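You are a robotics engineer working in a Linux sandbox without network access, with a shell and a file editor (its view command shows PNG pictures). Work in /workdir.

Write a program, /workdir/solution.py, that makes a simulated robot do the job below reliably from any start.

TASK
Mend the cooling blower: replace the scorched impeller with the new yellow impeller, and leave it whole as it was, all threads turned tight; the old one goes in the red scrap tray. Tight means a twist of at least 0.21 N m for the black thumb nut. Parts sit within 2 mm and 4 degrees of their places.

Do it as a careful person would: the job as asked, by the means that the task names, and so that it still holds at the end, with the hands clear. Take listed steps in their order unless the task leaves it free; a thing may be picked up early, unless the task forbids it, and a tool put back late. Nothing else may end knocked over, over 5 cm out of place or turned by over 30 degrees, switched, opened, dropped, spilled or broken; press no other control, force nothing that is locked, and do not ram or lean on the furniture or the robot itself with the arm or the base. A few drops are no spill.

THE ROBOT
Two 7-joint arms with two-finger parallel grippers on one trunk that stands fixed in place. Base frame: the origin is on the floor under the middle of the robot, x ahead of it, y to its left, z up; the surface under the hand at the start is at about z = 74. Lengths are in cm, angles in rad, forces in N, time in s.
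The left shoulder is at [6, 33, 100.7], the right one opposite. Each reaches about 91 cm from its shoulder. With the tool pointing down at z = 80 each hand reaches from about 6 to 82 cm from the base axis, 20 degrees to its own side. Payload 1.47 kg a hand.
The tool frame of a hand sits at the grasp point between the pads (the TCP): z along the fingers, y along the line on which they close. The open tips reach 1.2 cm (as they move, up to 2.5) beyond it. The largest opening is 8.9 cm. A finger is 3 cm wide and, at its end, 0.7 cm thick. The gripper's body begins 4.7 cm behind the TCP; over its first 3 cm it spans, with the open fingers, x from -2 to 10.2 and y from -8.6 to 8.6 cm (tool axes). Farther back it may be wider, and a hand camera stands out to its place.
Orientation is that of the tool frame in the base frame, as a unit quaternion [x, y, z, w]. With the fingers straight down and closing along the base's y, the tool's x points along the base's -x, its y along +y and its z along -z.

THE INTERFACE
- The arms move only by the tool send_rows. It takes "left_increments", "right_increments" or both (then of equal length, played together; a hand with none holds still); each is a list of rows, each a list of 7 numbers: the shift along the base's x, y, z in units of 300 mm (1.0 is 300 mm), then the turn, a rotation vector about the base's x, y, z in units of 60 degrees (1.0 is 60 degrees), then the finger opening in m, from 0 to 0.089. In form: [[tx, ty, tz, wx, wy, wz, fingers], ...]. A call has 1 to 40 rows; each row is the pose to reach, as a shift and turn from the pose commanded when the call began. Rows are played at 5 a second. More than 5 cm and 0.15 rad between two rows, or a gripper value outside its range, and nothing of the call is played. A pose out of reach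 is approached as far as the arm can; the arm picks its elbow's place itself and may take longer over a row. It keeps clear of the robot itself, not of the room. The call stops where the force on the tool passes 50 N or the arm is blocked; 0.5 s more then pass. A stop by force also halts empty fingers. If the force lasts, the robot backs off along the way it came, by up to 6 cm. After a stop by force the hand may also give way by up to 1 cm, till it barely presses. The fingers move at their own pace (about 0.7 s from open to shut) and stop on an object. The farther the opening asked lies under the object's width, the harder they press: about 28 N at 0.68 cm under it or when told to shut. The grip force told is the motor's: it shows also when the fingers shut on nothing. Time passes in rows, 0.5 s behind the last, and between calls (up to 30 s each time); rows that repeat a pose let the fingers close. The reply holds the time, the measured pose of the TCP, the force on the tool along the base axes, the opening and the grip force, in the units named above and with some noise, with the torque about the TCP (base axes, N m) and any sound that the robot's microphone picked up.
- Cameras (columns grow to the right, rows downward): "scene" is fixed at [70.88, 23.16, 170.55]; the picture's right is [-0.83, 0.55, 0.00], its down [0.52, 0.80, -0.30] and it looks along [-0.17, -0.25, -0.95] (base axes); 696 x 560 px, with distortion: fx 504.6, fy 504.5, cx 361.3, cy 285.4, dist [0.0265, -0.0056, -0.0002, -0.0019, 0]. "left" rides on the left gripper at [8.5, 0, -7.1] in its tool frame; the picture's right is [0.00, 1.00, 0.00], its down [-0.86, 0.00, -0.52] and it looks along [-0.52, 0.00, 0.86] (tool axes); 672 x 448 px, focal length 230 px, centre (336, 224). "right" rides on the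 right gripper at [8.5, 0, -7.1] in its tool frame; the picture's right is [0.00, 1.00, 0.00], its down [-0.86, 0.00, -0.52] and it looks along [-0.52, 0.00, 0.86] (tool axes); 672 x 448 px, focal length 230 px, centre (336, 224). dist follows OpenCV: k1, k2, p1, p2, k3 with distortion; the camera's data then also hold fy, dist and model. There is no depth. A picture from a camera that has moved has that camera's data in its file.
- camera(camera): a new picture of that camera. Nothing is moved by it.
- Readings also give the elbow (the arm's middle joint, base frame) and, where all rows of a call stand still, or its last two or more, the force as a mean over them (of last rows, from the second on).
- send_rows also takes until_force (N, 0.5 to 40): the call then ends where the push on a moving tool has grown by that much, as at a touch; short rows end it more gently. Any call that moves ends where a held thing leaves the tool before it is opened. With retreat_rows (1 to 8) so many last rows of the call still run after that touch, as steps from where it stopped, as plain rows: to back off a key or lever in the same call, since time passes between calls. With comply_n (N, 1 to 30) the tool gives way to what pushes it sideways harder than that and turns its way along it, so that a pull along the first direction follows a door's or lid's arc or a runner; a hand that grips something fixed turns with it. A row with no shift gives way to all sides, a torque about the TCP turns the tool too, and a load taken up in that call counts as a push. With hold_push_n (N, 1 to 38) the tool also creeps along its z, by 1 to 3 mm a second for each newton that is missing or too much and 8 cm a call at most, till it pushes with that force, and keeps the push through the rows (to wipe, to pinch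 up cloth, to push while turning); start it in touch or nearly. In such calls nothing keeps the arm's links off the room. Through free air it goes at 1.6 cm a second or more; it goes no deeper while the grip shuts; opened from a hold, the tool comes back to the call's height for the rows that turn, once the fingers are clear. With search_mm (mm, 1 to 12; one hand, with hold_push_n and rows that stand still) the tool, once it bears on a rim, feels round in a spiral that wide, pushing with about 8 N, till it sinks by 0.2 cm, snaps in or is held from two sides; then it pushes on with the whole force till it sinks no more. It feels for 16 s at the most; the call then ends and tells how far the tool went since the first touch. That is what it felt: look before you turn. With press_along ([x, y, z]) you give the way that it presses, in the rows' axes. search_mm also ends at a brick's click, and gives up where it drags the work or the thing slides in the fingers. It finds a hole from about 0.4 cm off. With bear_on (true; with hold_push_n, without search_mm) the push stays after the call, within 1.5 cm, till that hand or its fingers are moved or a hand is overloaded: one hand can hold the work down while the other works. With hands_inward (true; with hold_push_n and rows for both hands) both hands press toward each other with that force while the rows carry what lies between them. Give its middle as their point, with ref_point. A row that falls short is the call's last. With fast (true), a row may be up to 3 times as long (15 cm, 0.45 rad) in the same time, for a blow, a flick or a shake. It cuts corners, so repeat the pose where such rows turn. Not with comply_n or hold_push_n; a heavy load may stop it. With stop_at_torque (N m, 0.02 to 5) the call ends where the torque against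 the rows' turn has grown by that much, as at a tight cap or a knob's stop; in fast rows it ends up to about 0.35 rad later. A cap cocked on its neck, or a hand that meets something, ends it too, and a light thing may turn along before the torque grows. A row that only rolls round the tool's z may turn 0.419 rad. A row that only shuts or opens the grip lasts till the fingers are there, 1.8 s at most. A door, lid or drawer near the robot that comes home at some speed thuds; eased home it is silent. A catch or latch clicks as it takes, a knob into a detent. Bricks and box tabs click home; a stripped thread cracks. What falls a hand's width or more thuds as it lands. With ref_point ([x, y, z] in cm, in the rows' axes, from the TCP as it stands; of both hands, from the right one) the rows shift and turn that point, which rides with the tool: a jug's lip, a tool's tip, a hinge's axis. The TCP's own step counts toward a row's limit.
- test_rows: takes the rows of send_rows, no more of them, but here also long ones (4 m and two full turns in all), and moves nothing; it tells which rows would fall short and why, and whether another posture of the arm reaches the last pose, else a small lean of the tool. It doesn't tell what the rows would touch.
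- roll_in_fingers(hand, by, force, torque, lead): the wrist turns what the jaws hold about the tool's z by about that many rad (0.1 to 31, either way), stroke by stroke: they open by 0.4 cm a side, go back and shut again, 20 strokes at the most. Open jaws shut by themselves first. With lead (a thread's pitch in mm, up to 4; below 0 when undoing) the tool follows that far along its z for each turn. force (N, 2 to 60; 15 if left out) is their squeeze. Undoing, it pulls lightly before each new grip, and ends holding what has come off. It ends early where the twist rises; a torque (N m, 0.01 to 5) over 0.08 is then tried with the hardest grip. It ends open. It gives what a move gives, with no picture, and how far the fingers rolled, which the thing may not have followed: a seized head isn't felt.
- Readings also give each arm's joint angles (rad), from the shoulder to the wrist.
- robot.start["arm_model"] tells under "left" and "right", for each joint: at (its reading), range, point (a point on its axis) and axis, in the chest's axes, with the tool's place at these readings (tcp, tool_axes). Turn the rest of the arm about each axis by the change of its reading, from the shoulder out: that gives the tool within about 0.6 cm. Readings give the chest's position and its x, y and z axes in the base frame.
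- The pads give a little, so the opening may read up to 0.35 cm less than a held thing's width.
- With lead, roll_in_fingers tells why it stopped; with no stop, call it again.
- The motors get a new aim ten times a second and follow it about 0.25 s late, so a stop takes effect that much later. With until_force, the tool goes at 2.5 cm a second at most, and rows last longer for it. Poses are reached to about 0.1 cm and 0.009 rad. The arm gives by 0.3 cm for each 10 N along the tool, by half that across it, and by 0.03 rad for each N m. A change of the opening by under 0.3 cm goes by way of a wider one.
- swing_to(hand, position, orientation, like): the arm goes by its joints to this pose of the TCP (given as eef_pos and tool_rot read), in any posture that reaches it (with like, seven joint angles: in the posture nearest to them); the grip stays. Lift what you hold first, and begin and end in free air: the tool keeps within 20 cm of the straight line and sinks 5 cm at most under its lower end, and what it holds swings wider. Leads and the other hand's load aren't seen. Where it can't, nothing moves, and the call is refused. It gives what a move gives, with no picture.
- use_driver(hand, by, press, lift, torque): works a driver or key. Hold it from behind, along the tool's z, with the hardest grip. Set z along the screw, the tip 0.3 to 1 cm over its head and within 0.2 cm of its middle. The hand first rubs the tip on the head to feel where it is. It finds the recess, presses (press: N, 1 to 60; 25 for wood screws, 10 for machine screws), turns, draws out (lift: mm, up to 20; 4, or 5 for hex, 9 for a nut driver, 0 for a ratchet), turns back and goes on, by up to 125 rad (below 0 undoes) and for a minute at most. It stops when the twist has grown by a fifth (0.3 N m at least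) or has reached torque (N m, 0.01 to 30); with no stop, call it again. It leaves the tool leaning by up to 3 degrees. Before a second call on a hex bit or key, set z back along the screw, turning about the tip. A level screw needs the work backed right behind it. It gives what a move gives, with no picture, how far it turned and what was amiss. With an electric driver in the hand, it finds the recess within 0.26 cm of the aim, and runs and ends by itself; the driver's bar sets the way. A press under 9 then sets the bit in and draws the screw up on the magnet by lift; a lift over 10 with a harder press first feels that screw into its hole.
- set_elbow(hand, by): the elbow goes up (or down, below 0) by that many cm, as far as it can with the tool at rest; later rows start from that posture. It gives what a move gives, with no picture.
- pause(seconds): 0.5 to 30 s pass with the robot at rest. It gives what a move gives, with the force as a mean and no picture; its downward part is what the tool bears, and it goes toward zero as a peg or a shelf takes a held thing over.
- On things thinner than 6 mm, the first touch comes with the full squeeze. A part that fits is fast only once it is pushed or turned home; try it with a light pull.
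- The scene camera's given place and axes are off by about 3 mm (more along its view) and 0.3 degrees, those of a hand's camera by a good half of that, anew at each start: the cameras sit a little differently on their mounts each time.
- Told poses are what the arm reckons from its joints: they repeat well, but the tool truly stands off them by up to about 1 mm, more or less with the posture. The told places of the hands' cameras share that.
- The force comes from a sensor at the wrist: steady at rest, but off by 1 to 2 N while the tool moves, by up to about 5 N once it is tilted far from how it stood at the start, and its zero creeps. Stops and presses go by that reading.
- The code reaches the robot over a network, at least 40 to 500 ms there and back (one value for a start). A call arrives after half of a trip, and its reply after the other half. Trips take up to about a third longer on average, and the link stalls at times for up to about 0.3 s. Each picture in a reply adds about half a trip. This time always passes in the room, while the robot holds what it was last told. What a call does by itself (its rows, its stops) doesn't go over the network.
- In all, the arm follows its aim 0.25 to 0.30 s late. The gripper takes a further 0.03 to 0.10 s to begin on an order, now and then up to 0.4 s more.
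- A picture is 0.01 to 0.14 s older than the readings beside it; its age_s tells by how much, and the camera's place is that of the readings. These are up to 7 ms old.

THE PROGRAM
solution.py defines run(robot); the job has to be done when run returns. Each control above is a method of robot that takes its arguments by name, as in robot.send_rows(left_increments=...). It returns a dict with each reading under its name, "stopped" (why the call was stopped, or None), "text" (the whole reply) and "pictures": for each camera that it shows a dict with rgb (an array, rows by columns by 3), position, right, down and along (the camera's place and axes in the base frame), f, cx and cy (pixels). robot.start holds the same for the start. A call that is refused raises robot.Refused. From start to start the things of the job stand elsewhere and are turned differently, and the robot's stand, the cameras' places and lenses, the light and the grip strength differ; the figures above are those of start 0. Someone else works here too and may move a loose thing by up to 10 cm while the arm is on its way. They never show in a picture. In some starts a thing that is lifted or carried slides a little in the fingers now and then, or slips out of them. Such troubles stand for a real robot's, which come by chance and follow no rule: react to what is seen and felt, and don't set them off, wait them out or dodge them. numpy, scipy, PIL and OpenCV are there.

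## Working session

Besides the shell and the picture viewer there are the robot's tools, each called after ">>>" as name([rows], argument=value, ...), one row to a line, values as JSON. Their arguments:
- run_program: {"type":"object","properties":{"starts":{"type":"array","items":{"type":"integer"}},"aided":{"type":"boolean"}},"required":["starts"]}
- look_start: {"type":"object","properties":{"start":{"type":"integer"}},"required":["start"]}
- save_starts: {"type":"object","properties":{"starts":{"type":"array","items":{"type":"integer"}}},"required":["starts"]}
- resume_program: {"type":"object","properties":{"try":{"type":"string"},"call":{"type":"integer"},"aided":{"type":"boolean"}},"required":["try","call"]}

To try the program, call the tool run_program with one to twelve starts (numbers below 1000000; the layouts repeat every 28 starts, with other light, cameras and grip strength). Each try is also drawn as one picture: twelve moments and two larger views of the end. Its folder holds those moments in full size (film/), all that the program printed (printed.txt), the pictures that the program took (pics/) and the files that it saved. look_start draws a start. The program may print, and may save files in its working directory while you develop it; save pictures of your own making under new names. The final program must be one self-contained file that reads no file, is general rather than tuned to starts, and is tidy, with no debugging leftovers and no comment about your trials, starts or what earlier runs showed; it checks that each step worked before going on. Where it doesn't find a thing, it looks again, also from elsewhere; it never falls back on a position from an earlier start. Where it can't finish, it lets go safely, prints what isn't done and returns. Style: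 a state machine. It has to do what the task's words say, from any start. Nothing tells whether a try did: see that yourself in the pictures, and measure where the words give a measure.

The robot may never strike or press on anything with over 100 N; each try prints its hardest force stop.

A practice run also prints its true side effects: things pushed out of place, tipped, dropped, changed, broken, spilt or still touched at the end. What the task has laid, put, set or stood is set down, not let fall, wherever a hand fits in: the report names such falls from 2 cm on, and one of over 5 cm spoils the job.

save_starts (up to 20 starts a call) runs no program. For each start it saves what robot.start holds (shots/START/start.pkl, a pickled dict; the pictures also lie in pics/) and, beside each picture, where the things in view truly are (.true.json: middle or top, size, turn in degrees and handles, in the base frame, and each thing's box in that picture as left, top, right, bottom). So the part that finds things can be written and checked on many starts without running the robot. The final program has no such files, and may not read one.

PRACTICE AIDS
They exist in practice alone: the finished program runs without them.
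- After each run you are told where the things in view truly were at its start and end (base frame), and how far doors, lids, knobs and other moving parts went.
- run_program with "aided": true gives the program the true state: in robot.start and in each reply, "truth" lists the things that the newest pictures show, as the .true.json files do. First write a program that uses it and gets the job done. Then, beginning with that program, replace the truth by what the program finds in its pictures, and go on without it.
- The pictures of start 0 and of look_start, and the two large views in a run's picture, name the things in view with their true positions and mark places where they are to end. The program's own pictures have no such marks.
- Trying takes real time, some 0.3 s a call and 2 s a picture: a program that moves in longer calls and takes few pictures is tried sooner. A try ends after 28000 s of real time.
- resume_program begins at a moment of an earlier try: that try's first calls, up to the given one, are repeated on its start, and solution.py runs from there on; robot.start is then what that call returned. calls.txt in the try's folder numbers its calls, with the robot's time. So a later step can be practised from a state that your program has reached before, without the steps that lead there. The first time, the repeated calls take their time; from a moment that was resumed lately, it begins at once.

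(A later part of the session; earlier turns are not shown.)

```bash
cd /workdir; sed -n 401,800p dev/p5_job.py
```

```text
            arm.release(hold.kind.opening)
            raise Trouble(f"the {part.name} sticks")
        self.hold, arm.held_width, self.tried = hold, max(width, 1.0), []
        part.fitted, part.foot = False, None

    def see_load(self):
        """The held part's mark and how far it has slid from its place, or None and infinity."""
        hold = self.hold
        view = hold.arm.look()
        expected = hold.foot + hold.kind.height * UP if hold.seen is None else view.position + hold.seen @ view.axes
        mark = find_mark(view, hold.kind.mark, expected, 1.0)
        dbg("load", self.part.name, None if mark is None else (mark - expected) @ hold.arm.axes)
        return mark, np.inf if mark is None else apart(mark, expected)

    def set_down(self, foot):
        """Lower the held part till it stands at the height of a place, and let go."""
        part, hold, arm = self.part, self.hold, self.hold.arm
        touched = arm.shift((foot[2] + 1.0 - hold.foot[2]) * UP, pace=0.25, guard=6.0)
        touched = touched or arm.shift(-1.8 * UP, pace=0.15, guard=3.0)
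        short = hold.foot[2] - foot[2]
        if not touched or short > 2.4 or (short > 0.6 and self.see_load()[1] < 0.3):
            self.rise(arm)
            self.survey()
            raise Trouble(f"the {part.name} found no footing")
        part.foot, self.hold = at_height(hold.foot, foot[2]), None
        arm.release(hold.kind.opening)
        self.rise(arm)

    # -------------------------------------------------------------- nuts

    def turn_nut(self, hold, angle, rise=0.0, per_row=None, rest=0, **options):
        """Turn the hand about the nut's stud; True if a stop ended the turn."""
        arm = hold.arm
        if hold.lean:
            options["ref_point"] = (arm.axes @ hold.offset).tolist()
        rows = arm.turn_rows(angle, rise, per_row or (8.0 if hold.lean else 23.5))
        return arm.play(rows + rows[-1:] * rest, **options)

    def regrip(self, hold, end, rise, squeeze):
        """Let go of the nut, swing back to an end of the stroke and take it again, rise over its seat."""
        arm, nut = hold.arm, self.part
        arm.release(NUT.opening)
        self.turn_nut(hold, self.seat_heading(nut, hold, end) - arm.pose.heading)
        arm.raise_elbow(tolerance=8.0)
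        arm.align(nut.seat + rise * UP, hold.offset, 0.1)
        if abs(arm.grip(max(NUT.width - squeeze, 0.0)) - NUT.width) > 0.3:
            arm.release(NUT.opening)
            raise Trouble(f"the fingers missed the {nut.name}")

    def is_threaded(self, arm):
        """Try the held nut with a light pull."""
        height = arm.place[2]
        arm.shift(0.6 * UP, pace=0.08, guard=4.0)
        return arm.place[2] < height + 0.15

    def unscrew(self):
        nut, arm = self.part, self.right
        self.survey()
        self.choose_spot(nut, self.fitting_hold(nut))
        hold = self.grip_on_stud(nut, -1)
        if not hold:
            return State.LOCATE
        stroke = self.stroke(hold)
        lead = PITCH * stroke / 360.0
        self.turn_nut(hold, 15.0, per_row=3.0)
        self.turn_nut(hold, stroke - 15.0, lead)
        for rise in np.arange(hold.foot[2] - nut.seat[2], 2.0 * THREAD_TOP, lead):
            self.regrip(hold, -1, min(rise, THREAD_TOP), 0.6)
            self.turn_nut(hold, stroke, lead)
            if rise + lead > 0.75 * THREAD_TOP and not self.is_threaded(arm):
                self.take(hold)
                return State.SET_ASIDE
        raise Trouble(f"the {nut.name} does not come off")

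    def start_thread(self):
        """Turn the nut under a light push until a pull shows that its thread has taken."""
        nut, arm = self.part, self.right
        hold, self.hold, arm.held_width, nut.fitted = self.hold, None, None, True
        if not hold or hold.lean != self.fitting_hold(nut).lean:
            hold = self.grip_on_stud(nut, 1)
            if not hold:
                return State.LOCATE
            if hold.foot[2] < nut.seat[2] + THREAD_TOP / 2:
                return State.RUN_DOWN
        stroke = self.stroke(hold)
        for _ in range(int(540.0 / stroke) + 1):
            self.turn_nut(hold, -stroke, per_row=8.0, hold_push_n=3.0, press_along=[0.0, 0.0, -1.0])
            dbg("started", hold.foot - nut.seat)
            if self.is_threaded(arm):
                return State.RUN_DOWN
            arm.shift(-1.0 * UP, pace=0.08, guard=3.0)
            if hold.foot[2] - nut.seat[2] > NUT.engaged:
                break
            self.regrip(hold, 1, hold.foot[2] - nut.seat[2], 0.6)
        self.take(hold)
        return self.recover(State.SET_ASIDE, Trouble(f"the thread of the {nut.name} does not take"))

    def run_down(self):
        """Spin the nut with a light grip till it meets its seat."""
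        hold = self.fitting_hold(self.part)
        stroke = self.stroke(hold)
        lead = PITCH * stroke / 360.0
        for rise in np.arange(min(hold.foot[2] - self.part.seat[2], THREAD_TOP), -0.4, -lead):
            self.regrip(hold, 1, max(rise, 0.0), 0.35)
            if self.turn_nut(hold, -stroke, -lead * (rise > 0), stop_at_torque=0.12) and rise < 0.3:
                dbg("met seat", rise)
                break
        return State.TIGHTEN

    def withstands(self, hold, twist):
        """Turn the nut on with the hardest grip; True if its twist rises that high before the pads slip."""
        self.regrip(hold, 1, 0.0, NUT.width)
        return self.turn_nut(hold, -min(self.stroke(hold), 150.0), per_row=5.0, stop_at_torque=twist)

    def tighten(self):
        """Raise the nut's twist step by step, as far as the grip allows."""
        nut, arm, hold = self.part, self.right, self.fitting_hold(self.part)
        reached = None
        for twist in self.TWISTS:
            if not any(self.withstands(hold, twist) for _ in range(3)):
                break
            reached = twist
        if not reached:
            raise Trouble(f"the {nut.name} does not get tight")
        arm.release(NUT.opening)
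        arm.shift(2.8 * UP)
        rise = self.height_on_stud(nut)
        if rise is not None and rise > 0.25:
            return self.recover(State.UNSCREW, Trouble(f"the {nut.name} has jammed above its seat"))
        print(f"  tight at {reached:.2f} N m")
        return State.NEXT_PART

    # -------------------------------------------------------------- taking apart

    def lift_off(self):
        part = self.part
        self.survey()
        if part is not self.old:
            self.choose_spot(part, self.fitting_hold(part))
        elif self.tray is None:
            raise Trouble("the scrap tray is not in view")
        hold = self.grip_on_stud(part)
        if not hold:
            return State.LOCATE
        self.take(hold)
        return State.SCRAP if part is self.old else State.SET_ASIDE

    def set_aside(self):
        foot, self.part.heading, pose = self.choose_spot(self.part, self.hold)
        self.travel(self.hold.arm, pose.raised(5.0))
        self.set_down(foot)
        return State.LOCATE if self.action == "fit" else State.NEXT_PART

    def scrap(self):
        hold, arm = self.hold, self.hold.arm
        foot = at_height(self.tray.mean(0), self.blower[2] + TRAY_FLOOR)
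        self.furnish(self.old)
        pose = self.clear_pose(hold, foot, arm.bearing(foot) + self.SWERVES, 0.3)
        if not pose:
            self.set_aside()
            return self.recover(State.LOCATE, Trouble("the hand does not get into the scrap tray"))
        self.travel(arm, pose.raised(TRAY_RIM + 2.0))
        if tray_has_moved(arm.look(), self.tray):
            self.survey()
            if apart(self.tray.mean(0), foot) > 1.0:
                raise Trouble("the scrap tray has been moved")
            dbg("tray false alarm")
            self.travel(arm, pose.raised(TRAY_RIM + 2.0))
        self.set_down(foot)
        return State.NEXT_PART if self.is_scrapped() else self.recover(State.LOCATE, Trouble("the tray is empty"))

    def is_scrapped(self):
        return any(tray_is_filled(view, self.tray) for view in self.survey()[:2])

    # -------------------------------------------------------------- loose parts

    def sight(self, part, view, near, within):
        """Where a view shows a part standing on the mat, as (foot, heading), or None."""
        near = at_height(near, self.blower[2])
        top = near + part.kind.height * UP
        if part.kind is COVER:
            found = find_cover(view, near + COVER_THICKNESS * UP, within)
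            return found and (at_height(found[0], near[2]), found[1])
        if part is self.new:
            places = self.yellow_places([view], near, within)
        else:
            places = [point for _, point in spot_marks(view, part.kind.mark, top, within)[:12]
                      if self.may_be(part, view, point) and fit_mark(view, part.kind.mark, point) is not None]
        return (at_height(min(places, key=lambda place: apart(place, near)), near[2]), 0.0) if places else None

    def may_be(self, part, view, mark):
        """Whether a mark has the part's colour round it and is not another part's own."""
        if part in (self.old, self.new) and part.kind.tint(view.colours(mark + circle(1.8, 24)[None])).mean() < 0.3:
            return False
        if any(apart(view.slide(mark, other.top[2]), other.top) < 1.0 and mark[2] < other.top[2] + 0.5
               for other in self.others(part)):
            return False
        return bool(self.bench.grid.read(self.bench.top, mark))

    def range_part(self, part, view, near):
        """The foot of a part that may lie at any height, from a second view beside the first; or None."""
        arm, near = self.nearer_arm(near), at_height(near, self.blower[2] + part.kind.height)
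        for side in (90.0, -90.0):
            other = self.look_down(near + 7.0 * unit(arm.bearing(near) + side), self.CLOSE_LOOK, arm)
            tops = [top for top in range_marks(view, other, part.kind.mark, near, 12.0, np.arange(11.0))
                    if self.may_be(part, view, top)]
            if tops:
                return min(tops, key=lambda top: apart(top, near)) - part.kind.height * UP
        return None

    def sight_upset(self, part, view, near, within):
        """Where a view shows a nut or an impeller lying any way up, as (foot, axis if on edge), or None."""
        kind, grid, found = part.kind, self.bench.grid, []
        self.furnish(part)
        for floor in (0.0, TRAY_FLOOR, PLATE_TOP, IMPELLER_SEAT, COVER_NUT_SEAT) if kind.tint else ():
            level = at_height(near, self.blower[2] + floor + 0.7 * kind.height)
            for middle, axis in find_discs(view, kind.radius, kind.tint, level, within):
                if abs(grid.read(self.bench.known, middle) - floor) < 0.45 and self.may_be(part, view, middle):
                    found.append((at_height(middle, self.blower[2] + grid.read(self.bench.known, middle)), axis))
        return min(found, key=lambda disc: apart(disc[0], near), default=None)

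    def likely_places(self, part):
        """Where to look for a loose part: where it was left, all over the mat, on the blower, in the tray."""
        left_at = self.blower if part.foot is None else part.foot
        yield left_at
        views = self.survey()
        for sight in (self.sight, self.sight_upset):
            for found in filter(None, (sight(part, view, left_at, 38.0) for view in views)):
                yield found[0]
        yield self.blower
        if self.tray is not None:
            yield self.tray.mean(0)

    def centre_on(self, sight, part, view, place):
        """Sight a part, once more from over it if it lies well aside; gives the view and what was found."""
        found = sight(part, view, place, 14.0)
        if found and apart(found[0], place) > 2.5:
            view = self.look_down(found[0], self.CLOSE_LOOK)
            found = sight(part, view, found[0], 6.0)
        return view, found

    def examine(self, part, place):
        """Look for a part round a place; gives its foot, its heading and how it lies, or None."""
        view, found = self.centre_on(self.sight, part, self.look_down(place, self.CLOSE_LOOK), place)
        if found and not self.troubles:
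            return (*found, Lie.ON_MAT)
        foot = self.range_part(part, view, found[0] if found else place)
        dbg("ranged", part.name, found, foot)
        if foot is not None:
            on_mat = found and apart(foot, found[0]) < 0.6 and foot[2] < self.blower[2] + 0.3
            return (*found, Lie.ON_MAT) if on_mat else (foot, part.heading, Lie.ASTRAY)
        view, found = self.centre_on(self.sight_upset, part, view, place)
        dbg("upset", found)
        if not found:
            return None
        foot, axis = found
        if axis is not None:
            return foot, axis, Lie.ON_EDGE
        upright = find_mark(view, part.kind.mark, foot + part.kind.height * UP, 1.0) is not None
        return foot, 0.0, Lie.ASTRAY if upright else Lie.UPSIDE_DOWN

    def locate(self):
        part = self.part
        if self.tried:
            self.survey()
        for found in filter(None, (self.examine(part, place) for place in self.likely_places(part))):
            part.foot, part.heading, part.lie = found
            return State.PICK_UP if part.lie in (Lie.ON_MAT, Lie.ASTRAY) else State.TURN_OVER
        if part is self.old and self.is_scrapped():
            return State.NEXT_PART
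        raise Trouble(f"the {part.name} is not to be seen")

    def rolling_grip(self, kind, foot, axis):
        """The (hold, pose) from which the left hand can roll an upset part on, or None; axis is None off its edge."""
        if axis is None:
            headings, holds = self.left.bearing(foot) + self.SWERVES, [Hold.rolling(self.left, kind, -19.0, False)]
        else:
            headings, holds = (axis, axis + 180.0), [Hold.rolling(self.left, kind, lean, True) for lean in (-19, -8, 0, 12)]
        for hold in holds:
            pose = self.clear_pose(hold, foot, headings, 0.3)
            if pose:
                return hold, pose
        return None

    def turn_over(self):
        """Roll an upset part from its back onto its edge or on onto a face; failing room, move it to where there is."""
        part, kind, on_edge = self.part, self.part.kind.upset, self.part.lie is Lie.ON_EDGE
        self.furnish(part)
        rolling = self.rolling_grip(kind, part.foot, part.heading if on_edge else None)
        hold, pose = rolling or self.choose_grip(part, kind)
        self.tried.append(pose)
        arm = hold.arm
        arm.opening = kind.opening
        self.travel(arm, pose.raised(kind.width + 1.0))
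        arm.shift(pose.place - arm.place, pace=0.25, guard=4.0)
        width = arm.grip(0.0)
        dbg("turn over", part.lie, bool(rolling), arm.side, hold.lean, pose.heading, width)
        if not 0.5 * kind.height < width < 1.2 * kind.width:
            arm.release(kind.opening)
            raise Trouble(f"the fingers missed the {part.name}")
        self.take(hold)
        self.rise(arm)
        if rolling:
            self.hold = hold = hold.rolled(on_edge)
        feet = self.bench.grid.points[::3, ::3][self.bench.room[::3, ::3] > kind.radius + 1.5]
        for foot in sorted(feet, key=lambda foot: apart(foot, arm.place)):
            bearing = self.left.bearing(foot)
            pose = self.clear_pose(hold, foot, [bearing] if rolling else arm.bearing(foot) + self.SWERVES, 1.0)
            if pose and self.rolling_grip(kind, foot + unit(bearing), bearing if rolling else None):
                if rolling:
                    arm.move(Pose(arm.place, arm.bearing(arm.place), max(arm.pose.lean, 0.0)))
                self.travel(arm, pose.raised(5.0))
                self.set_down(foot)
                self.withdraw(arm)
                return self.recover(State.LOCATE, Trouble(f"the {part.name} had fallen over"))
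        raise Trouble(f"there is no room to turn the {part.name} over")

    # -------------------------------------------------------------- putting together

    def pick_up(self):
        part, kind, on_mat = self.part, self.part.kind, self.part.lie is Lie.ON_MAT
        hold, pose = self.choose_grip(part, kind)
        self.tried.append(pose)
        arm = hold.arm
        arm.opening = kind.opening
        self.travel(arm, pose.raised(4.0))
        mark = find_mark(arm.look(), kind.mark, part.top, 1.2)
        dbg("pick", arm.side, hold.lean, pose.heading, self.can_fit(part, hold), part.top, mark, part.heading, arm.elbow_height(pose))
        if mark is None:
            raise Trouble(f"the {part.name} is no longer where it was seen")
        part.foot = mark - kind.height * UP
        self.close_on(part, hold, part.foot)
        view = arm.look()
        mark = find_mark(view, kind.mark, part.foot + kind.height * UP, 0.8)
        hold = replace(hold, twist=part.heading - arm.pose.heading)
        if mark is not None:
            dbg("held", (mark - kind.height * UP - arm.place) @ arm.axes - hold.offset)
            hold = replace(hold, offset=(mark - kind.height * UP - arm.place) @ arm.axes,
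                           seen=view.axes @ (mark - view.position))
        if on_mat:
            self.bench.bare |= self.bench.footprint(part.outline(part.foot, part.heading))
        self.take(hold)
        if self.action == "fit" and on_mat and mark is not None and self.can_fit(part, hold):
            return State.FIT
        return State.SCRAP if part is self.old else State.SET_ASIDE

    def fit(self):
        """Bring the held part over its stud and lower it on."""
        part, kind, hold, arm = self.part, self.part.kind, self.hold, self.hold.arm
        self.travel(arm, hold.pose(part.seat, self.seat_heading(part, hold, 1)).at_least(self.safe_height(hold)))
        mark, slid = self.see_load()
        if slid > 0.08:
            return self.recover(State.SET_ASIDE, Trouble(f"the {part.name} has slid in the fingers"))
        self.hold = hold = replace(hold, offset=(at_height(mark, hold.foot[2]) - arm.place) @ arm.axes)
        over = part.seat + (kind.entry + 0.4) * UP
        if not arm.shift(over - hold.foot, pace=0.25, guard=4.0):
            arm.align(over, hold.offset)
            arm.shift(-1.2 * UP, pace=0.08, guard=3.0)
        dbg("entry", hold.foot - part.seat)
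        if max(kind.engaged, kind.entry - 0.5) < hold.foot[2] - part.seat[2] < kind.entry + 0.25:
            arm.play([arm.row()] * 3, hold_push_n=5.0, search_mm=3.0, press_along=[0.0, 0.0, -1.0])
            dbg("searched", hold.foot - part.seat)
        if kind is not NUT and hold.foot[2] - part.seat[2] < kind.entry - 0.3:
            arm.shift((part.seat[2] - 0.4 - hold.foot[2]) * UP, pace=0.15, guard=6.0)
        dbg("seated", hold.foot - part.seat)
        if hold.foot[2] - part.seat[2] > kind.engaged or apart(hold.foot, part.seat) > 0.35:
            self.take(hold)
            return self.recover(State.SET_ASIDE, Trouble(f"the {part.name} does not go on"))
        if kind is NUT:
            return State.START_THREAD
        self.hold, part.fitted, part.heading = None, True, self.heading
        arm.release(kind.opening)
        return State.CHECK_SEAT

    def check_seat(self):
        part, hold = self.part, self.fitting_hold(self.part)
        self.travel(self.right, hold.pose(part.seat + 2.8 * UP, self.seat_heading(part, hold)))
        rise = self.height_on_stud(part)
        if rise is None or rise > 0.2:
            return self.recover(State.LIFT_OFF, Trouble(f"the {part.name} does not sit home"))
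        return State.NEXT_PART

    def inspect(self):
        """See that the scorched impeller still lies in the tray."""
        if self.is_scrapped():
            return State.DONE
        self.action, self.part = "remove", self.old
        return self.recover(State.LOCATE, Trouble("the tray is empty"))


def run(robot):
    Job(robot).run()
```

```bash
cd /workdir; cat dev/debug.py dev/x_slip.py dev/sub.py dev/brief.sh dev/drops.py dev/show.sh dev/pic.py dev/lg.py; cat /tmp/t4.py /tmp/t10.py /tmp/t11.py; ls runs | tail -30
```

```text
# ---- development logging
np.set_printoptions(precision=3, suppress=True, linewidth=220)
def dbg(*a): print("   #", *[np.round(x,3) if isinstance(x,(float,np.floating)) else x for x in a])
class Logged:
    def __init__(s, r): s.r=r; s.start=r.start; s.Refused=r.Refused; s.n=0; s.seen={}
    def __getattr__(s, name):
        def call(**k):
            s.n+=1
            l=getattr(s.r,name)(**k)
            import pickle
            with open('log.pkl','ab') as f: pickle.dump((name,k,{a:(b if a!='pictures' else {c:{u:v for u,v in p.items() if u!='rgb'} for c,p in b.items()}) for a,b in l.items()}),f)
            if name=='camera':
                print(f"   {s.n} camera {k['camera']}")
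                now={(t['name'],tuple(t['centre']),t['yaw'],t['tilt']) for t in l.get('truth',[]) if 'centre' in t and any(x in t['name'] for x in ('thumb','impel','cover','tray','leaflet'))}
                for t in sorted(now):
                    if t not in s.seen: print("      truth",*t); s.seen[t]=1
                return l
            d='left' if 'left_increments' in k or k.get('hand')=='left' else 'right'
            A=Rotation.from_quat(l[d+'_tool_rot']).as_matrix()
            o={a:(np.round(b,1).tolist() if isinstance(b,list) else b) for a,b in k.items() if 'increments' not in a and a not in('ref_point','press_along')}
            extra=[x for x in l['text'].split('\n') if not x.startswith(('left','right','chest','time_s','stopped','hardest press','stops so far'))]
            print(f"   {s.n} {d[0]} {name if name!='send_rows' else len(k[d+'_increments'])} t={l['time_s']:.0f} p={l[d+'_eef_pos']} h={heading_of(A[:,1])+90:.1f} F={l[d+'_contact_force']} T={l[d+'_torque']} w={l[d+'_grip_width']} g={l[d+'_gripper_force']} j3={l[d+'_joint angles'][2]:.1f} {o or ''} {('STOP '+l['stopped'][:150]) if l['stopped'] else ''} {('EXTRA '+str(extra)) if extra else ''}")
            return l
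        return call
def run(robot):
    Job(Logged(robot)).run()
    print(" "*4200)

# practice harness: opens the grip at a random row of a carry
P_SLIP={'nut':0.45,'cover':0.6,'impeller':0.8}
class Slipper(Logged):
    left=None
    def send_rows(s,**k):
        send=Logged.__getattr__(s,'send_rows'); j=s.job
        key=[a for a in k if 'increments' in a][0]; rows=k[key]
        if s.left is None or not j.hold or j.hold.arm.side not in key or 'hold_push_n' in k or rows[-1][6]>0: return send(**k)
        if len(rows)<s.left:
            s.left=max(s.left-len(rows)-3,1); return send(**k)
        k[key]=rows[:s.left]; s.left=None; l=send(**k)
        if l['stopped']: return l
        side=key.split('_')[0]
        send(**{key:[[0]*6+[min(l[side+'_grip_width']/100+.008,.089)]]}); l=send(**{key:[[0]*7]})
        T=[t for t in Logged.__getattr__(s,'camera')(camera='scene')['truth'] if j.part.name.split()[-1] in t['name'] and (j.part.kind in (NUT,COVER) or j.part.name in t['name'])]
        T=[t for t in T if j.part.kind is not NUT or all(apart(t['centre'],p.top)>.3 for p in j.others(j.part) if p.kind is NUT)]
        print('DROP',j.action,j.part.name,'call',s.n,'from',(np.array(l[side+'_eef_pos'])-j.blower).round(1).tolist(),'to',[((np.array(t['centre'])-j.blower).round(1).tolist(),t['tilt']) for t in T])
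        return l
class SlipJob(Job):
    def take(s,hold):
        super().take(hold); s.robot.left=None
        if (s.action,s.part) not in s.done:
            s.done.add((s.action,s.part))
            if s.rng.random()<P_SLIP[s.part.name.split()[-1]]: s.robot.left=int(s.rng.integers(1,36))
def run(robot):
    r=Slipper(robot); j=r.job=SlipJob(r); j.done=set()
    j.rng=np.random.default_rng(int(np.asarray(robot.start['pictures']['right']['rgb']).sum()))
    j.run(); print(" "*4200)
def sub(f,a,b):
    f={'H':'p1_head','V':'p2_vision','A':'p3_arm','B':'p4_bench','J':'p5_job','D':'debug'}.get(f,f)
    f=f if '/' in f else '/workdir/dev/'+f+'.py'
    s=open(f).read(); assert s.count(a)==1,(f,a,s.count(a)); open(f,'w').write(s.replace(a,b))
#!/bin/bash
# brief.sh RUNPREFIX : troubles and extras of each try (at most 25 lines each)
for d in /workdir/runs/$1*; do echo "== $(basename $d)"; grep -E '^DROP|^  [A-Z_]+:|EXTRA|^Not done|^The |Traceback|Error|^(remove|fit) ' $d/printed.txt | grep -v "EXTRA \['hardest" | sed -E 's/^   ([0-9]+) .*(t=[0-9]+).*EXTRA/  \1 \2/' | cut -c1-150 | uniq -c | sed -E 's/^ +1 //' | awk '/^(remove|fit) /{step=$0;next}/^The blower is/{print;next}{if(step!=""){print " ["step"]";step=""};print}' | head -${2:-25}; done
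import sys,glob,re,itertools
# drops.py RUNPREFIX [all]: each forced drop that caused further troubles, with those troubles
n=clean=0
for d in sorted(glob.glob(f'/workdir/runs/{sys.argv[1]}*')):
    blocks=[]
    for l in open(d+'/printed.txt'):
        l=l.rstrip()
        if re.match('(remove|fit) ',l): blocks.append([l,None,[]])
        elif l.startswith('DROP'): blocks[-1][1]=re.sub(r', \(\[3[56]\.\d, -[45]\.\d, 2\.\d\], 0\)','',l[l.index('call'):])
        elif blocks and re.match(r'  [A-Z_]+:|Not done|Traceback|\w*Error',l) and 'it slipped out' not in l: blocks[-1][2].append(re.sub(r'stopped in row \d+ |the (near |far |shaft |cover |yellow |scorched )+(nut|impeller)?','',l.strip())[:62] if not l.startswith('Not') else 'GAVE UP')
        elif blocks and 'leant' in l: blocks[-1][2].append('LEANT')
    for step,drop,tr in blocks:
        n+=bool(drop); clean+=bool(drop) and not tr
        if tr or (drop and len(sys.argv)>2): print(d.split('start')[1],step,drop or '','\n     ',' | '.join(f'{len(list(g))}x {k}' for k,g in itertools.groupby(tr))[:420],'GAVE UP' if 'GAVE UP' in tr else '')
print(n,'drops,',clean,'without further trouble')
#!/bin/bash
# show.sh RUN FROM TO : compact log between two calls
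awk -v a=$2 -v b=$3 '/^   [0-9]+ /{n=$1} n>=a&&n<=b&&NF' /workdir/runs/$1/printed.txt | sed -E 's/ T=\[[^]]*\]//; s/ j3=[-0-9.]+//; s/stopped in row [0-9]+ \((right|left) hand\): //; s/ t=[0-9]+//; s/array//g' | cut -c1-${4:-150}
import sys,glob,re
# pic.py run call... -> picture files of these camera calls
sys.path.insert(0,'/workdir/dev')
def pics(run):
    calls=[int(m.group(1)) for m in (re.match(r'   (\d+) camera',l) for l in open(f'/workdir/runs/{run}/printed.txt')) if m]
    files=sorted((f for f in glob.glob(f'/workdir/runs/{run}/pics/*.png') if '/000_' not in f),key=lambda f:int(f.split('/')[-1].split('_')[0]))
    return dict(zip(calls,files))
if __name__=='__main__':
    P=pics(sys.argv[1]); print(*[P[min(P,key=lambda c:abs(c-int(a)-.1))] for a in sys.argv[2:]])
import pickle,numpy as np
np.set_printoptions(precision=3,suppress=True,linewidth=200)
def log(run):
    out=[None]
    with open(f'/workdir/runs/{run}/log.pkl','rb') as f:
        while True:
            try: out.append(pickle.load(f))
            except EOFError: return out
import sys,time,pickle; sys.path.insert(0,'/workdir/dev'); sys.path.insert(0,'/workdir')
from solution import *
from v0 import load
from pic import pics
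from lg import log
class R: pass
def job(run):
    r=R(); r.start=pickle.load(open(f'shots/{int(run.split("start")[1])%28}/start.pkl','rb')); j=Job(r)
    P=pics(run); L=log(run); ks=sorted(P)
    k=[i for i,c in enumerate(ks) if 'scene' in P[c]][1]
    views=[View(load(P[c])) for c in ks[k-2:k+1]]
    T={t['name']:t for t in L[ks[k]][2]['truth']}
    j.blower=bl=at_height(T['blower cover']['centre'],74); j.heading=0.
    j.bench=Bench(views,bl,0.)
    trays=[find_tray(views[k],bl+3.6*UP,35) for k in (1,0,2)]; j.tray=next((t for t in trays if t is not None),None)
    for part, place, height in ((j.near_nut, bl-[6.8,0,0], COVER_NUT_SEAT), (j.far_nut, bl+[6.8,0,0], COVER_NUT_SEAT),(j.cover, bl, COVER_SEAT), (j.shaft_nut, bl, SHAFT_NUT_SEAT),(j.old, bl, IMPELLER_SEAT), (j.new, bl, IMPELLER_SEAT)):
        part.seat=at_height(place,74+height)
    j.new.foot=j.yellow_places(views,bl,40)[0]
    return j,trays
if __name__=='__main__':
  for s in (10,22,25,8,1,4,26):
    j,trays=job(f'010_start{s}'); t=time.time()
    h,p=j.choose_grip(j.new); print(s,[t is not None for t in trays],j.new.foot,h.arm.side,h.lean,h.exact,round(p.heading),round(h.arm.elbow_height(p),1),round(time.time()-t,2))
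    if h.arm is j.left:
        j.action='fit'; print('   spot',j.choose_spot(j.new,h))
    if s==4:
        j.cover.fitted=False; j.shaft_nut.fitted=False;j.shaft_nut.foot=np.array([51.6,-13.1,74])
        h,p=j.choose_grip(j.shaft_nut); print('   nut',h.arm.side,h.lean,h.exact,round(p.heading),j.bench.crowding(p,4.0,.3))
  v=View(load('runs/010_start7/pics/317_right.png')); print(find_yellow(v,np.array([75.8,-13.8,75.2]),14))
import sys; sys.path.insert(0,'/tmp')
from t4 import *
import glob
def blades(view,top):
    rings=np.log(brightness(view.colours(top-1.2*UP+np.array([circle(r,96) for r in (2.1,2.35,2.6)])))+12)
    S=np.abs(np.fft.rfft(rings,axis=1)).mean(0)/48
    return S[11:14].max(), S[11:14].max()/np.r_[S[6:10],S[15:19]].mean(), S[6:20].argmax()+6
out={}
for d in sorted(glob.glob('runs/02[01]_start*')):
    r=d.split('/')[1]; P=pics(r); L=log(r); n={}
    for k in sorted(P):
        if 'scene' in P[k]: continue
        cam=list(L[k][2]['pictures'].values())[0]
        for t in L[k][2]['truth']:
            if 'impeller' not in t['name'] or t['centre'][2]>78: continue
            c=np.array(t['centre']); rel=np.array(cam['position'])-c
            if not (18<rel[2]<30 and apart(rel,(0,0))<8): continue
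            key=(t['name'],t['tilt']>90)
            n[key]=n.get(key,0)+1
            if n[key]>(12 if key[1] else 3): continue
            v=View(load(P[k])); m=find_mark(v,NEW_BORE if 'yel' in t['name'] else OLD_BORE,c+1.6*UP,1.0)
            if m is not None: out.setdefault(key,[]).append(blades(v,m))
for k,v in out.items(): print(k,len(v),np.percentile(v,[0,10,50,100],axis=0).T.round(3).tolist())
import sys; sys.path.insert(0,'/tmp')
from t4 import *
import glob
for d in sorted(glob.glob('runs/020_start*'))+['runs/021_start111','runs/010_start10','runs/014_start41','runs/014_start29']:
    r=d.split('/')[1]; j,_=job(r); L=log(r); a=j.right; g=j.bench.grid
    m=j.bench.leaflet>0; pts=g.points[m]+j.bench.leaflet[m][:,None]*UP
    from scipy.spatial import cKDTree; T=cKDTree(pts); res=[]
    for n,(name,k,l) in enumerate(L[1:],1):
        if name!='send_rows' or 'right_increments' not in k or n<12: continue
        a.reply=l; along=a.axes[:,2]; w=a.place-a.wrist_back*along; s=w-a.reading('elbow'); s-=(s@along)*along; w5=w-a.wrist_aside*s/np.linalg.norm(s)
        ds=[T.query(w5+f*(a.reading('elbow')-w5))[0] for f in (0,.25,.5,.75,1)]
        res.append((round(min(ds),1),np.round(ds,0).tolist(),n,round(a.pose.lean),'LEANT' if 'leant' in l['text'] else ''))
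    print(r,sorted(res)[0],[x for x in res if x[-1]][:3])
014_start33
014_start39
014_start41
014_start55
014_start6
014_start8
020_start121
020_start125
020_start128
020_start130
020_start136
020_start138
020_start150
020_start159
020_start166
020_start174
020_start177
020_start191
021_start100
021_start101
021_start102
021_start103
021_start104
021_start105
021_start106
021_start109
021_start111
021_start114
021_start115
021_start151
```

```bash
cd /workdir; cp -r dev /tmp/dev_v6b; cat runs/0[12]*/printed.txt | grep -o 'STOP .*' | sed -E 's/[0-9]+(\.[0-9]+)?/N/g; s/EXTRA.*//' | sort | uniq -c | sort -rn | cut -c1-220 | head -20; cat /tmp/t5.py; cat dev/x_drop.py; python3 dev/drops.py 021 | cut -c1-260
```

```text
    654 STOP stopped in row N (right hand): the force on the tool changed by as much as was asked; the commanded pose now lies on the row's line, as far along as t 
    497 STOP stopped in row N (right hand): the force on the tool changed by as much as was asked; the commanded pose now lies on the row's line, as far along as  
    452 STOP stopped in row N (right hand): the torque grew by the amount asked; the commanded pose is now the measured one 
     16 STOP stopped in row N (right hand): the force on the tool passed its limit at N N (the readings are from after the stop); the commanded pose is now the me 
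      8 STOP stopped in row N (right hand): the held thing left the tool; the commanded pose is now the measured one 
      7 STOP the twist at the wrist rose to the torque asked for 
      7 STOP stopped in row N (right hand): it sank and bears again, or is held from two sides; the commanded pose is now the measured one 
      6 STOP stopped in row N (left hand): the force on the tool changed by as much as was asked; the commanded pose now lies on the row's line, as far along as th 
      3 STOP stopped in row N (left hand): the force on the tool changed by as much as was asked; the commanded pose now lies on the row's line, as far along as t 
      2 STOP stopped in row N (right hand): the force on the tool passed its limit at N N (the readings are from after the stop); the commanded pose is now the m 
      1 STOP stopped in row N (right hand): the arm was blocked; the commanded pose is now the measured one 
      1 STOP stopped (right hand): the arm was blocked (forearm on something outside); the commanded pose is now the measured one 
      1 STOP it turns too hard, or the strokes slip, at about N N m 
import sys; sys.path.insert(0,'/tmp')
from t4 import *
import glob,solution
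solution.dbg=lambda *a:None
runs={}
for d in sorted(glob.glob('runs/01[0-9]_start*')):
    r=d.split('/')[1]; runs[int(r.split('start')[1])%28]=r
ims=[]
for s,r in sorted(runs.items()):
    try: j,trays=job(r)
    except Exception as e: print(s,r,'no',repr(e)); continue
    j.action='remove'; out=[]; t=time.time()
    for p in (j.near_nut,j.far_nut,j.cover,j.shaft_nut):
        j.part=p; h=j.fitting_hold(p)
        foot,hd,pose=j.choose_spot(p,h); ft=j.bench.grid.read(j.bench.from_tall,foot); fe=j.bench.grid.read(j.bench.from_edge,foot)
        p.foot,p.heading,p.fitted=foot,hd,False
        out.append(f"{(foot-j.blower)[:2].round(0)} t{ft:.0f} e{fe:.0f}")
    j.furnish(); H=j.bench.heights[...,0].copy()
    j.action='fit'; g=[]
    for p in (j.new,j.shaft_nut,j.cover,j.far_nut,j.near_nut):
        h,pose=j.choose_grip(p,p.kind); g.append(f"{h.arm.side[0]}{h.lean:.0f}/{pose.heading-h.arm.bearing(pose.place):.0f}/{j.bench.crowding(pose,p.kind.opening,1.0):.1f}")
        if h.arm is j.left:
            foot,_,_=j.choose_spot(p,h); g.append(f"->{(foot-j.blower)[:2].round(0)}")
        p.fitted=True; p.foot=None; p.heading=0.
    print(s,j.blower[:2].round(0),*out,'|',*g,round(time.time()-t,1))
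    im=cv2.applyColorMap(np.uint8(np.clip(np.sqrt(H/27)*255,0,255)),cv2.COLORMAP_JET); im[~j.bench.top]=0
    im=im[40:200,30:230].copy(); cv2.putText(im,str(s),(3,14),0,.5,(255,255,255)); ims.append(im)
while len(ims)%6: ims.append(ims[0]*0)
cv2.imwrite('/tmp/m.png',np.vstack([np.hstack(ims[i:i+6]) for i in range(0,len(ims),6)]))

WHAT,N='near_nut',5
class Dropper(Job):
    def where(s):
        T=[t for t in s.right.robot.camera(camera='scene')['truth'] if {'near_nut':'thumb','new':'yellow','cover':'cover'}[WHAT] in t['name']]
        T=[t for t in T if WHAT!='near_nut' or all(np.linalg.norm(t['centre']-(p.seat+.75*UP))>.3 for p in (s.far_nut,s.shaft_nut))]
        return [((np.array(t['centre'])-s.blower).round(1).tolist(),t['tilt']) for t in T]
    def note(s,*a):
        with open('out.txt','a') as f: print(*a,file=f,end=' ')
    def next_part(s):
        part=getattr(s,WHAT)
        if not hasattr(s,'k'):
            s.k=0; s.rng=np.random.default_rng(int(abs(s.robot.start['right_eef_pos'][0])*100)+SEED)
            if WHAT=='new': s.survey(); s.action,s.part='remove',part
        if s.part is not part: return super().next_part()
        if s.k: s.note('-> ok',s.troubles,round(s.right.reply['time_s']-s.t),'s\n')
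        s.k+=1
        if s.k>N: return State.DONE
        s.troubles,s.tried=0,[]
        s.locate(); s.pick_up()
        hold=s.hold; arm=hold.arm
        while True:
            p=s.blower+turned(COVER_OUTLINE[s.rng.integers(140)],0); p=p+unit(heading_of(p-s.blower))*s.rng.uniform(-.3,.9)*part.kind.radius
            pose=hold.pose(p,arm.pose.heading).at_least(s.safe_height(hold))
            if arm.reaches(pose): break
        s.travel(arm,pose)
        arm.release(part.kind.opening); arm.grip(0.0)
        s.t=arm.reply['time_s']; print('DROP',s.k); s.note('drop',s.k,'call',s.robot.n,s.where())
        return s.recover(State.SET_ASIDE,Slipped('dropped on purpose'))
    def finish(s,state):
        if state is not State.DONE: s.note('-> FAILED',s.where(),'\n')
        super().finish(state)
SEED=0
def run(robot):
    Dropper(Logged(robot)).run(); print(" "*4200)
100 remove the shaft nut call 267 from [0.2, -0.6, 13.7] to [([1.7, -0.2, 8.2], 58)] 
      1x LOCATE:  had fallen over 
100 fit the cover call 539 from [-3.2, 9.6, 16.3] to [([-3.7, 10.2, 1.9], 5)] 
      13x LOCATE: is no longer where it was seen | 1x GAVE UP GAVE UP
101 fit the yellow impeller call 359 from [-0.1, -0.1, 16.0] to [([0.0, -0.0, 6.6], 0)] 
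      1x LOCATE:  is no longer where it was seen | 1x LIFT_OFF:  does not sit home | 11x LOCATE:  is not to be seen | 1x GAVE UP GAVE UP
102 fit the far cover nut call 592 from [6.8, 0.0, 13.3] to [([8.2, 41.0, -71.4], 36)] 
      8x LOCATE:  is not to be seen | 4x LOCATE: (right hand): the force on the tool passed its limit a | 1x LOCATE:  is not to be seen | 1x GAVE UP GAVE UP
103 remove the shaft nut call 268 from [2.0, -4.9, 13.7] to [([2.8, -12.1, 0.7], 0)] 
      1x LOCATE: (right hand): the held thing left the tool; the comman 
103 remove the scorched impeller call 327 from [-2.9, 0.3, 16.0] to [([-3.2, 0.4, 8.1], 110)] 
      1x LOCATE: (right hand): the force on the tool passed its limit a | 1x LOCATE: (right hand): the held thing left the tool; the comman | 2x LOCATE:  sticks | 1x LOCATE:  is no longer where it was seen | 1x LOCATE: (right hand): the force on the tool passe
103 fit the yellow impeller call 462 from [0.0, 0.0, 16.3] to [([0.0, 0.1, 6.6], 0)] 
      13x LOCATE:  is not to be seen | 1x GAVE UP GAVE UP
104 fit the yellow impeller call 329 from [8.5, 9.9, 16.3] to [([8.7, 9.9, 1.9], 7)] 
      5x LOCATE: the fingers met something over  
105 remove the scorched impeller call 321 from [-3.0, 0.2, 15.9] to [([-3.2, 2.4, 9.0], 0)] 
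      1x LOCATE: the hand met something on its way down 
105 fit the yellow impeller call 380 from [1.6, 2.5, 16.2] to [([7.7, 13.0, 1.8], 154)] 
      13x LOCATE: the fingers met something over  | 1x GAVE UP GAVE UP
106 remove the far cover nut call 174 from [-2.1, 7.3, 14.4] to [([-2.0, 76.4, -73.3], 180)] 
      2x LOCATE: no hand gets at  | 11x LOCATE: (right hand): the force on the tool passed its limit a | 1x GAVE UP GAVE UP
109 remove the cover call 194 from [-0.8, 2.4, 16.3] to [([-4.4, 11.4, 1.5], 180)] 
      13x LOCATE: the fingers met something over the cover | 1x GAVE UP GAVE UP
111 remove the far cover nut call 220 from [11.2, -11.2, 7.1] to [([11.1, -11.0, 0.7], 0)] 
      1x LOCATE:  is no longer where it was seen | 3x LEANT | 1x SET_ASIDE:  found no footing 
111 fit the yellow impeller call 419 from [-0.3, -0.0, 14.7] to [([-0.1, 0.2, 6.6], 0)] 
      13x LOCATE:  is not to be seen | 1x GAVE UP GAVE UP
114 fit the yellow impeller call 351 from [0.1, -0.1, 15.5] to [([-0.1, 0.1, 6.6], 0)] 
      5x LOCATE:  is not to be seen | 1x LOCATE:  is no longer where it was seen | 7x LOCATE:  is not to be seen | 1x GAVE UP GAVE UP
115 remove the near cover nut call 91 from [-8.8, 12.8, 7.4] to [([-6.1, 15.9, 0.7], 180)] 
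      2x LOCATE:  had fallen over 
115 fit the yellow impeller call 458 from [-0.1, -0.0, 14.6] to [([-0.0, 0.0, 6.6], 0)] 
      13x LOCATE:  is not to be seen | 1x GAVE UP GAVE UP
151 fit the yellow impeller call 365 from [0.0, 0.0, 15.8] to [([0.1, 0.0, 6.6], 0)] 
      13x LOCATE:  is not to be seen | 1x GAVE UP GAVE UP
49 drops, 31 without further trouble
```

View /workdir/start0/pics/000_scene.png

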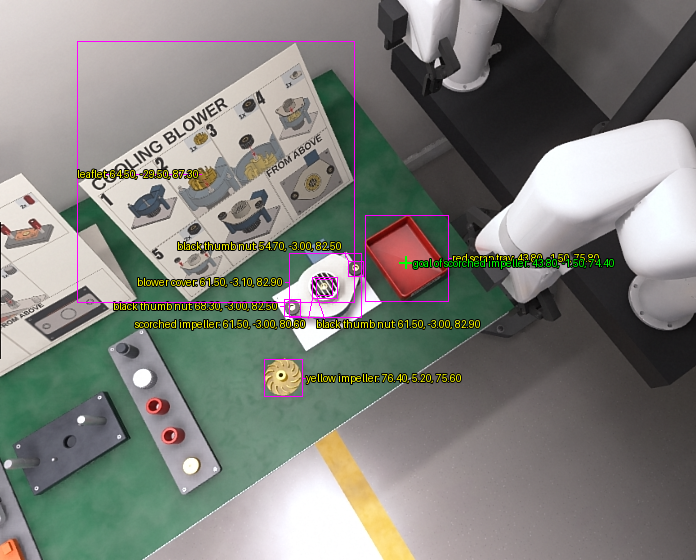

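```bash
cd /workdir; dev/show.sh 021_start103 327 430 170 | grep -vE 'camera|truth (black|leaflet|red|blower|yellow)' | grep -E 'STOP|#|truth|LOCATE|SCRAP|SET_|g=[1-9]' | cut -c1-175 | head -70
```

```text
      truth scorched impeller (58.3, -2.7, 82.1) -51.0 110
  SCRAP: it slipped out of the fingers
   # ranged scorched impeller (([57.613, -3.211, 73.98 ]), 0.0) None
   # upset (([58.553, -2.766, 78.98 ]), 156.50143432617188)
   336 r 1 p=[58.96, -2.63, 81.62] h=61.2 F=[-0.2, 0.3, 0.4] w=5.59 g=28.6  STOP the force on the tool passed its limit at 50 N (the readings are from after the stop); th
  LOCATE: the force on the tool passed its limit at 50 N (the readings are from after the stop); the commanded pose is now the measured one
   # ranged scorched impeller (([57.653, -3.266, 73.98 ]), 0.0) None
   # upset (([58.535, -2.717, 78.98 ]), 154.98308563232422)
   352 r 1 p=[57.79, -1.95, 81.3] h=46.8 F=[-1.1, 0.9, 1.8] w=3.4 g=27.6  STOP the held thing left the tool; the commanded pose is now the measured one 
  LOCATE: the held thing left the tool; the commanded pose is now the measured one
      truth scorched impeller (60.1, -0.3, 82.1) -153.0 90
   # ranged scorched impeller None None
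   # upset (([59.585, -0.867, 78.98 ]), 135.00000762939453)
   368 r 1 p=[59.83, -1.22, 81.21] h=30.7 F=[-0.9, -6.6, 4.0] w=5.59 g=28.0   
   # turn over Lie.ON_EDGE False right 0.0 30.949 5.59
   369 r 1 p=[59.83, -1.22, 81.2] h=30.7 F=[-0.5, -4.3, 3.0] w=5.59 g=27.9   
   370 r 4 p=[59.83, -1.21, 81.2] h=30.7 F=[0.1, 0.5, -0.4] w=5.56 g=28.2 {'until_force': 15.0} STOP the force on the tool changed by as much as was asked; the commanded 
   371 r 1 p=[59.84, -1.21, 81.17] h=30.6 F=[0.4, 1.0, -1.2] w=5.56 g=27.9 {'until_force': 5.0}  
  LOCATE: the scorched impeller sticks
   # ranged scorched impeller None None
   # upset (([60.221, -0.431, 78.98 ]), 119.05459022521973)
   387 r 1 p=[60.32, -0.86, 81.16] h=14.3 F=[-0.1, -4.8, 2.3] w=5.56 g=27.4   
   # turn over Lie.ON_EDGE False right 0.0 14.992 5.56
   388 r 1 p=[60.33, -0.85, 81.15] h=14.2 F=[1.0, -5.3, 2.0] w=5.56 g=28.4   
   389 r 4 p=[60.33, -0.86, 81.15] h=14.2 F=[0.2, -0.5, 0.2] w=5.56 g=27.9 {'until_force': 15.0} STOP the force on the tool changed by as much as was asked; the commanded
   390 r 1 p=[60.33, -0.86, 81.15] h=14.2 F=[0.9, -0.4, -0.7] w=5.56 g=27.7 {'until_force': 5.0}  
  LOCATE: the scorched impeller sticks
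   # ranged scorched impeller None None
   # upset None
   # ranged scorched impeller None [59.142 -0.625 80.639]
   # pick right 0.0 -16.65 True [59.142 -0.625 83.839] None 119.055 121.378
  LOCATE: the scorched impeller is no longer where it was seen
```

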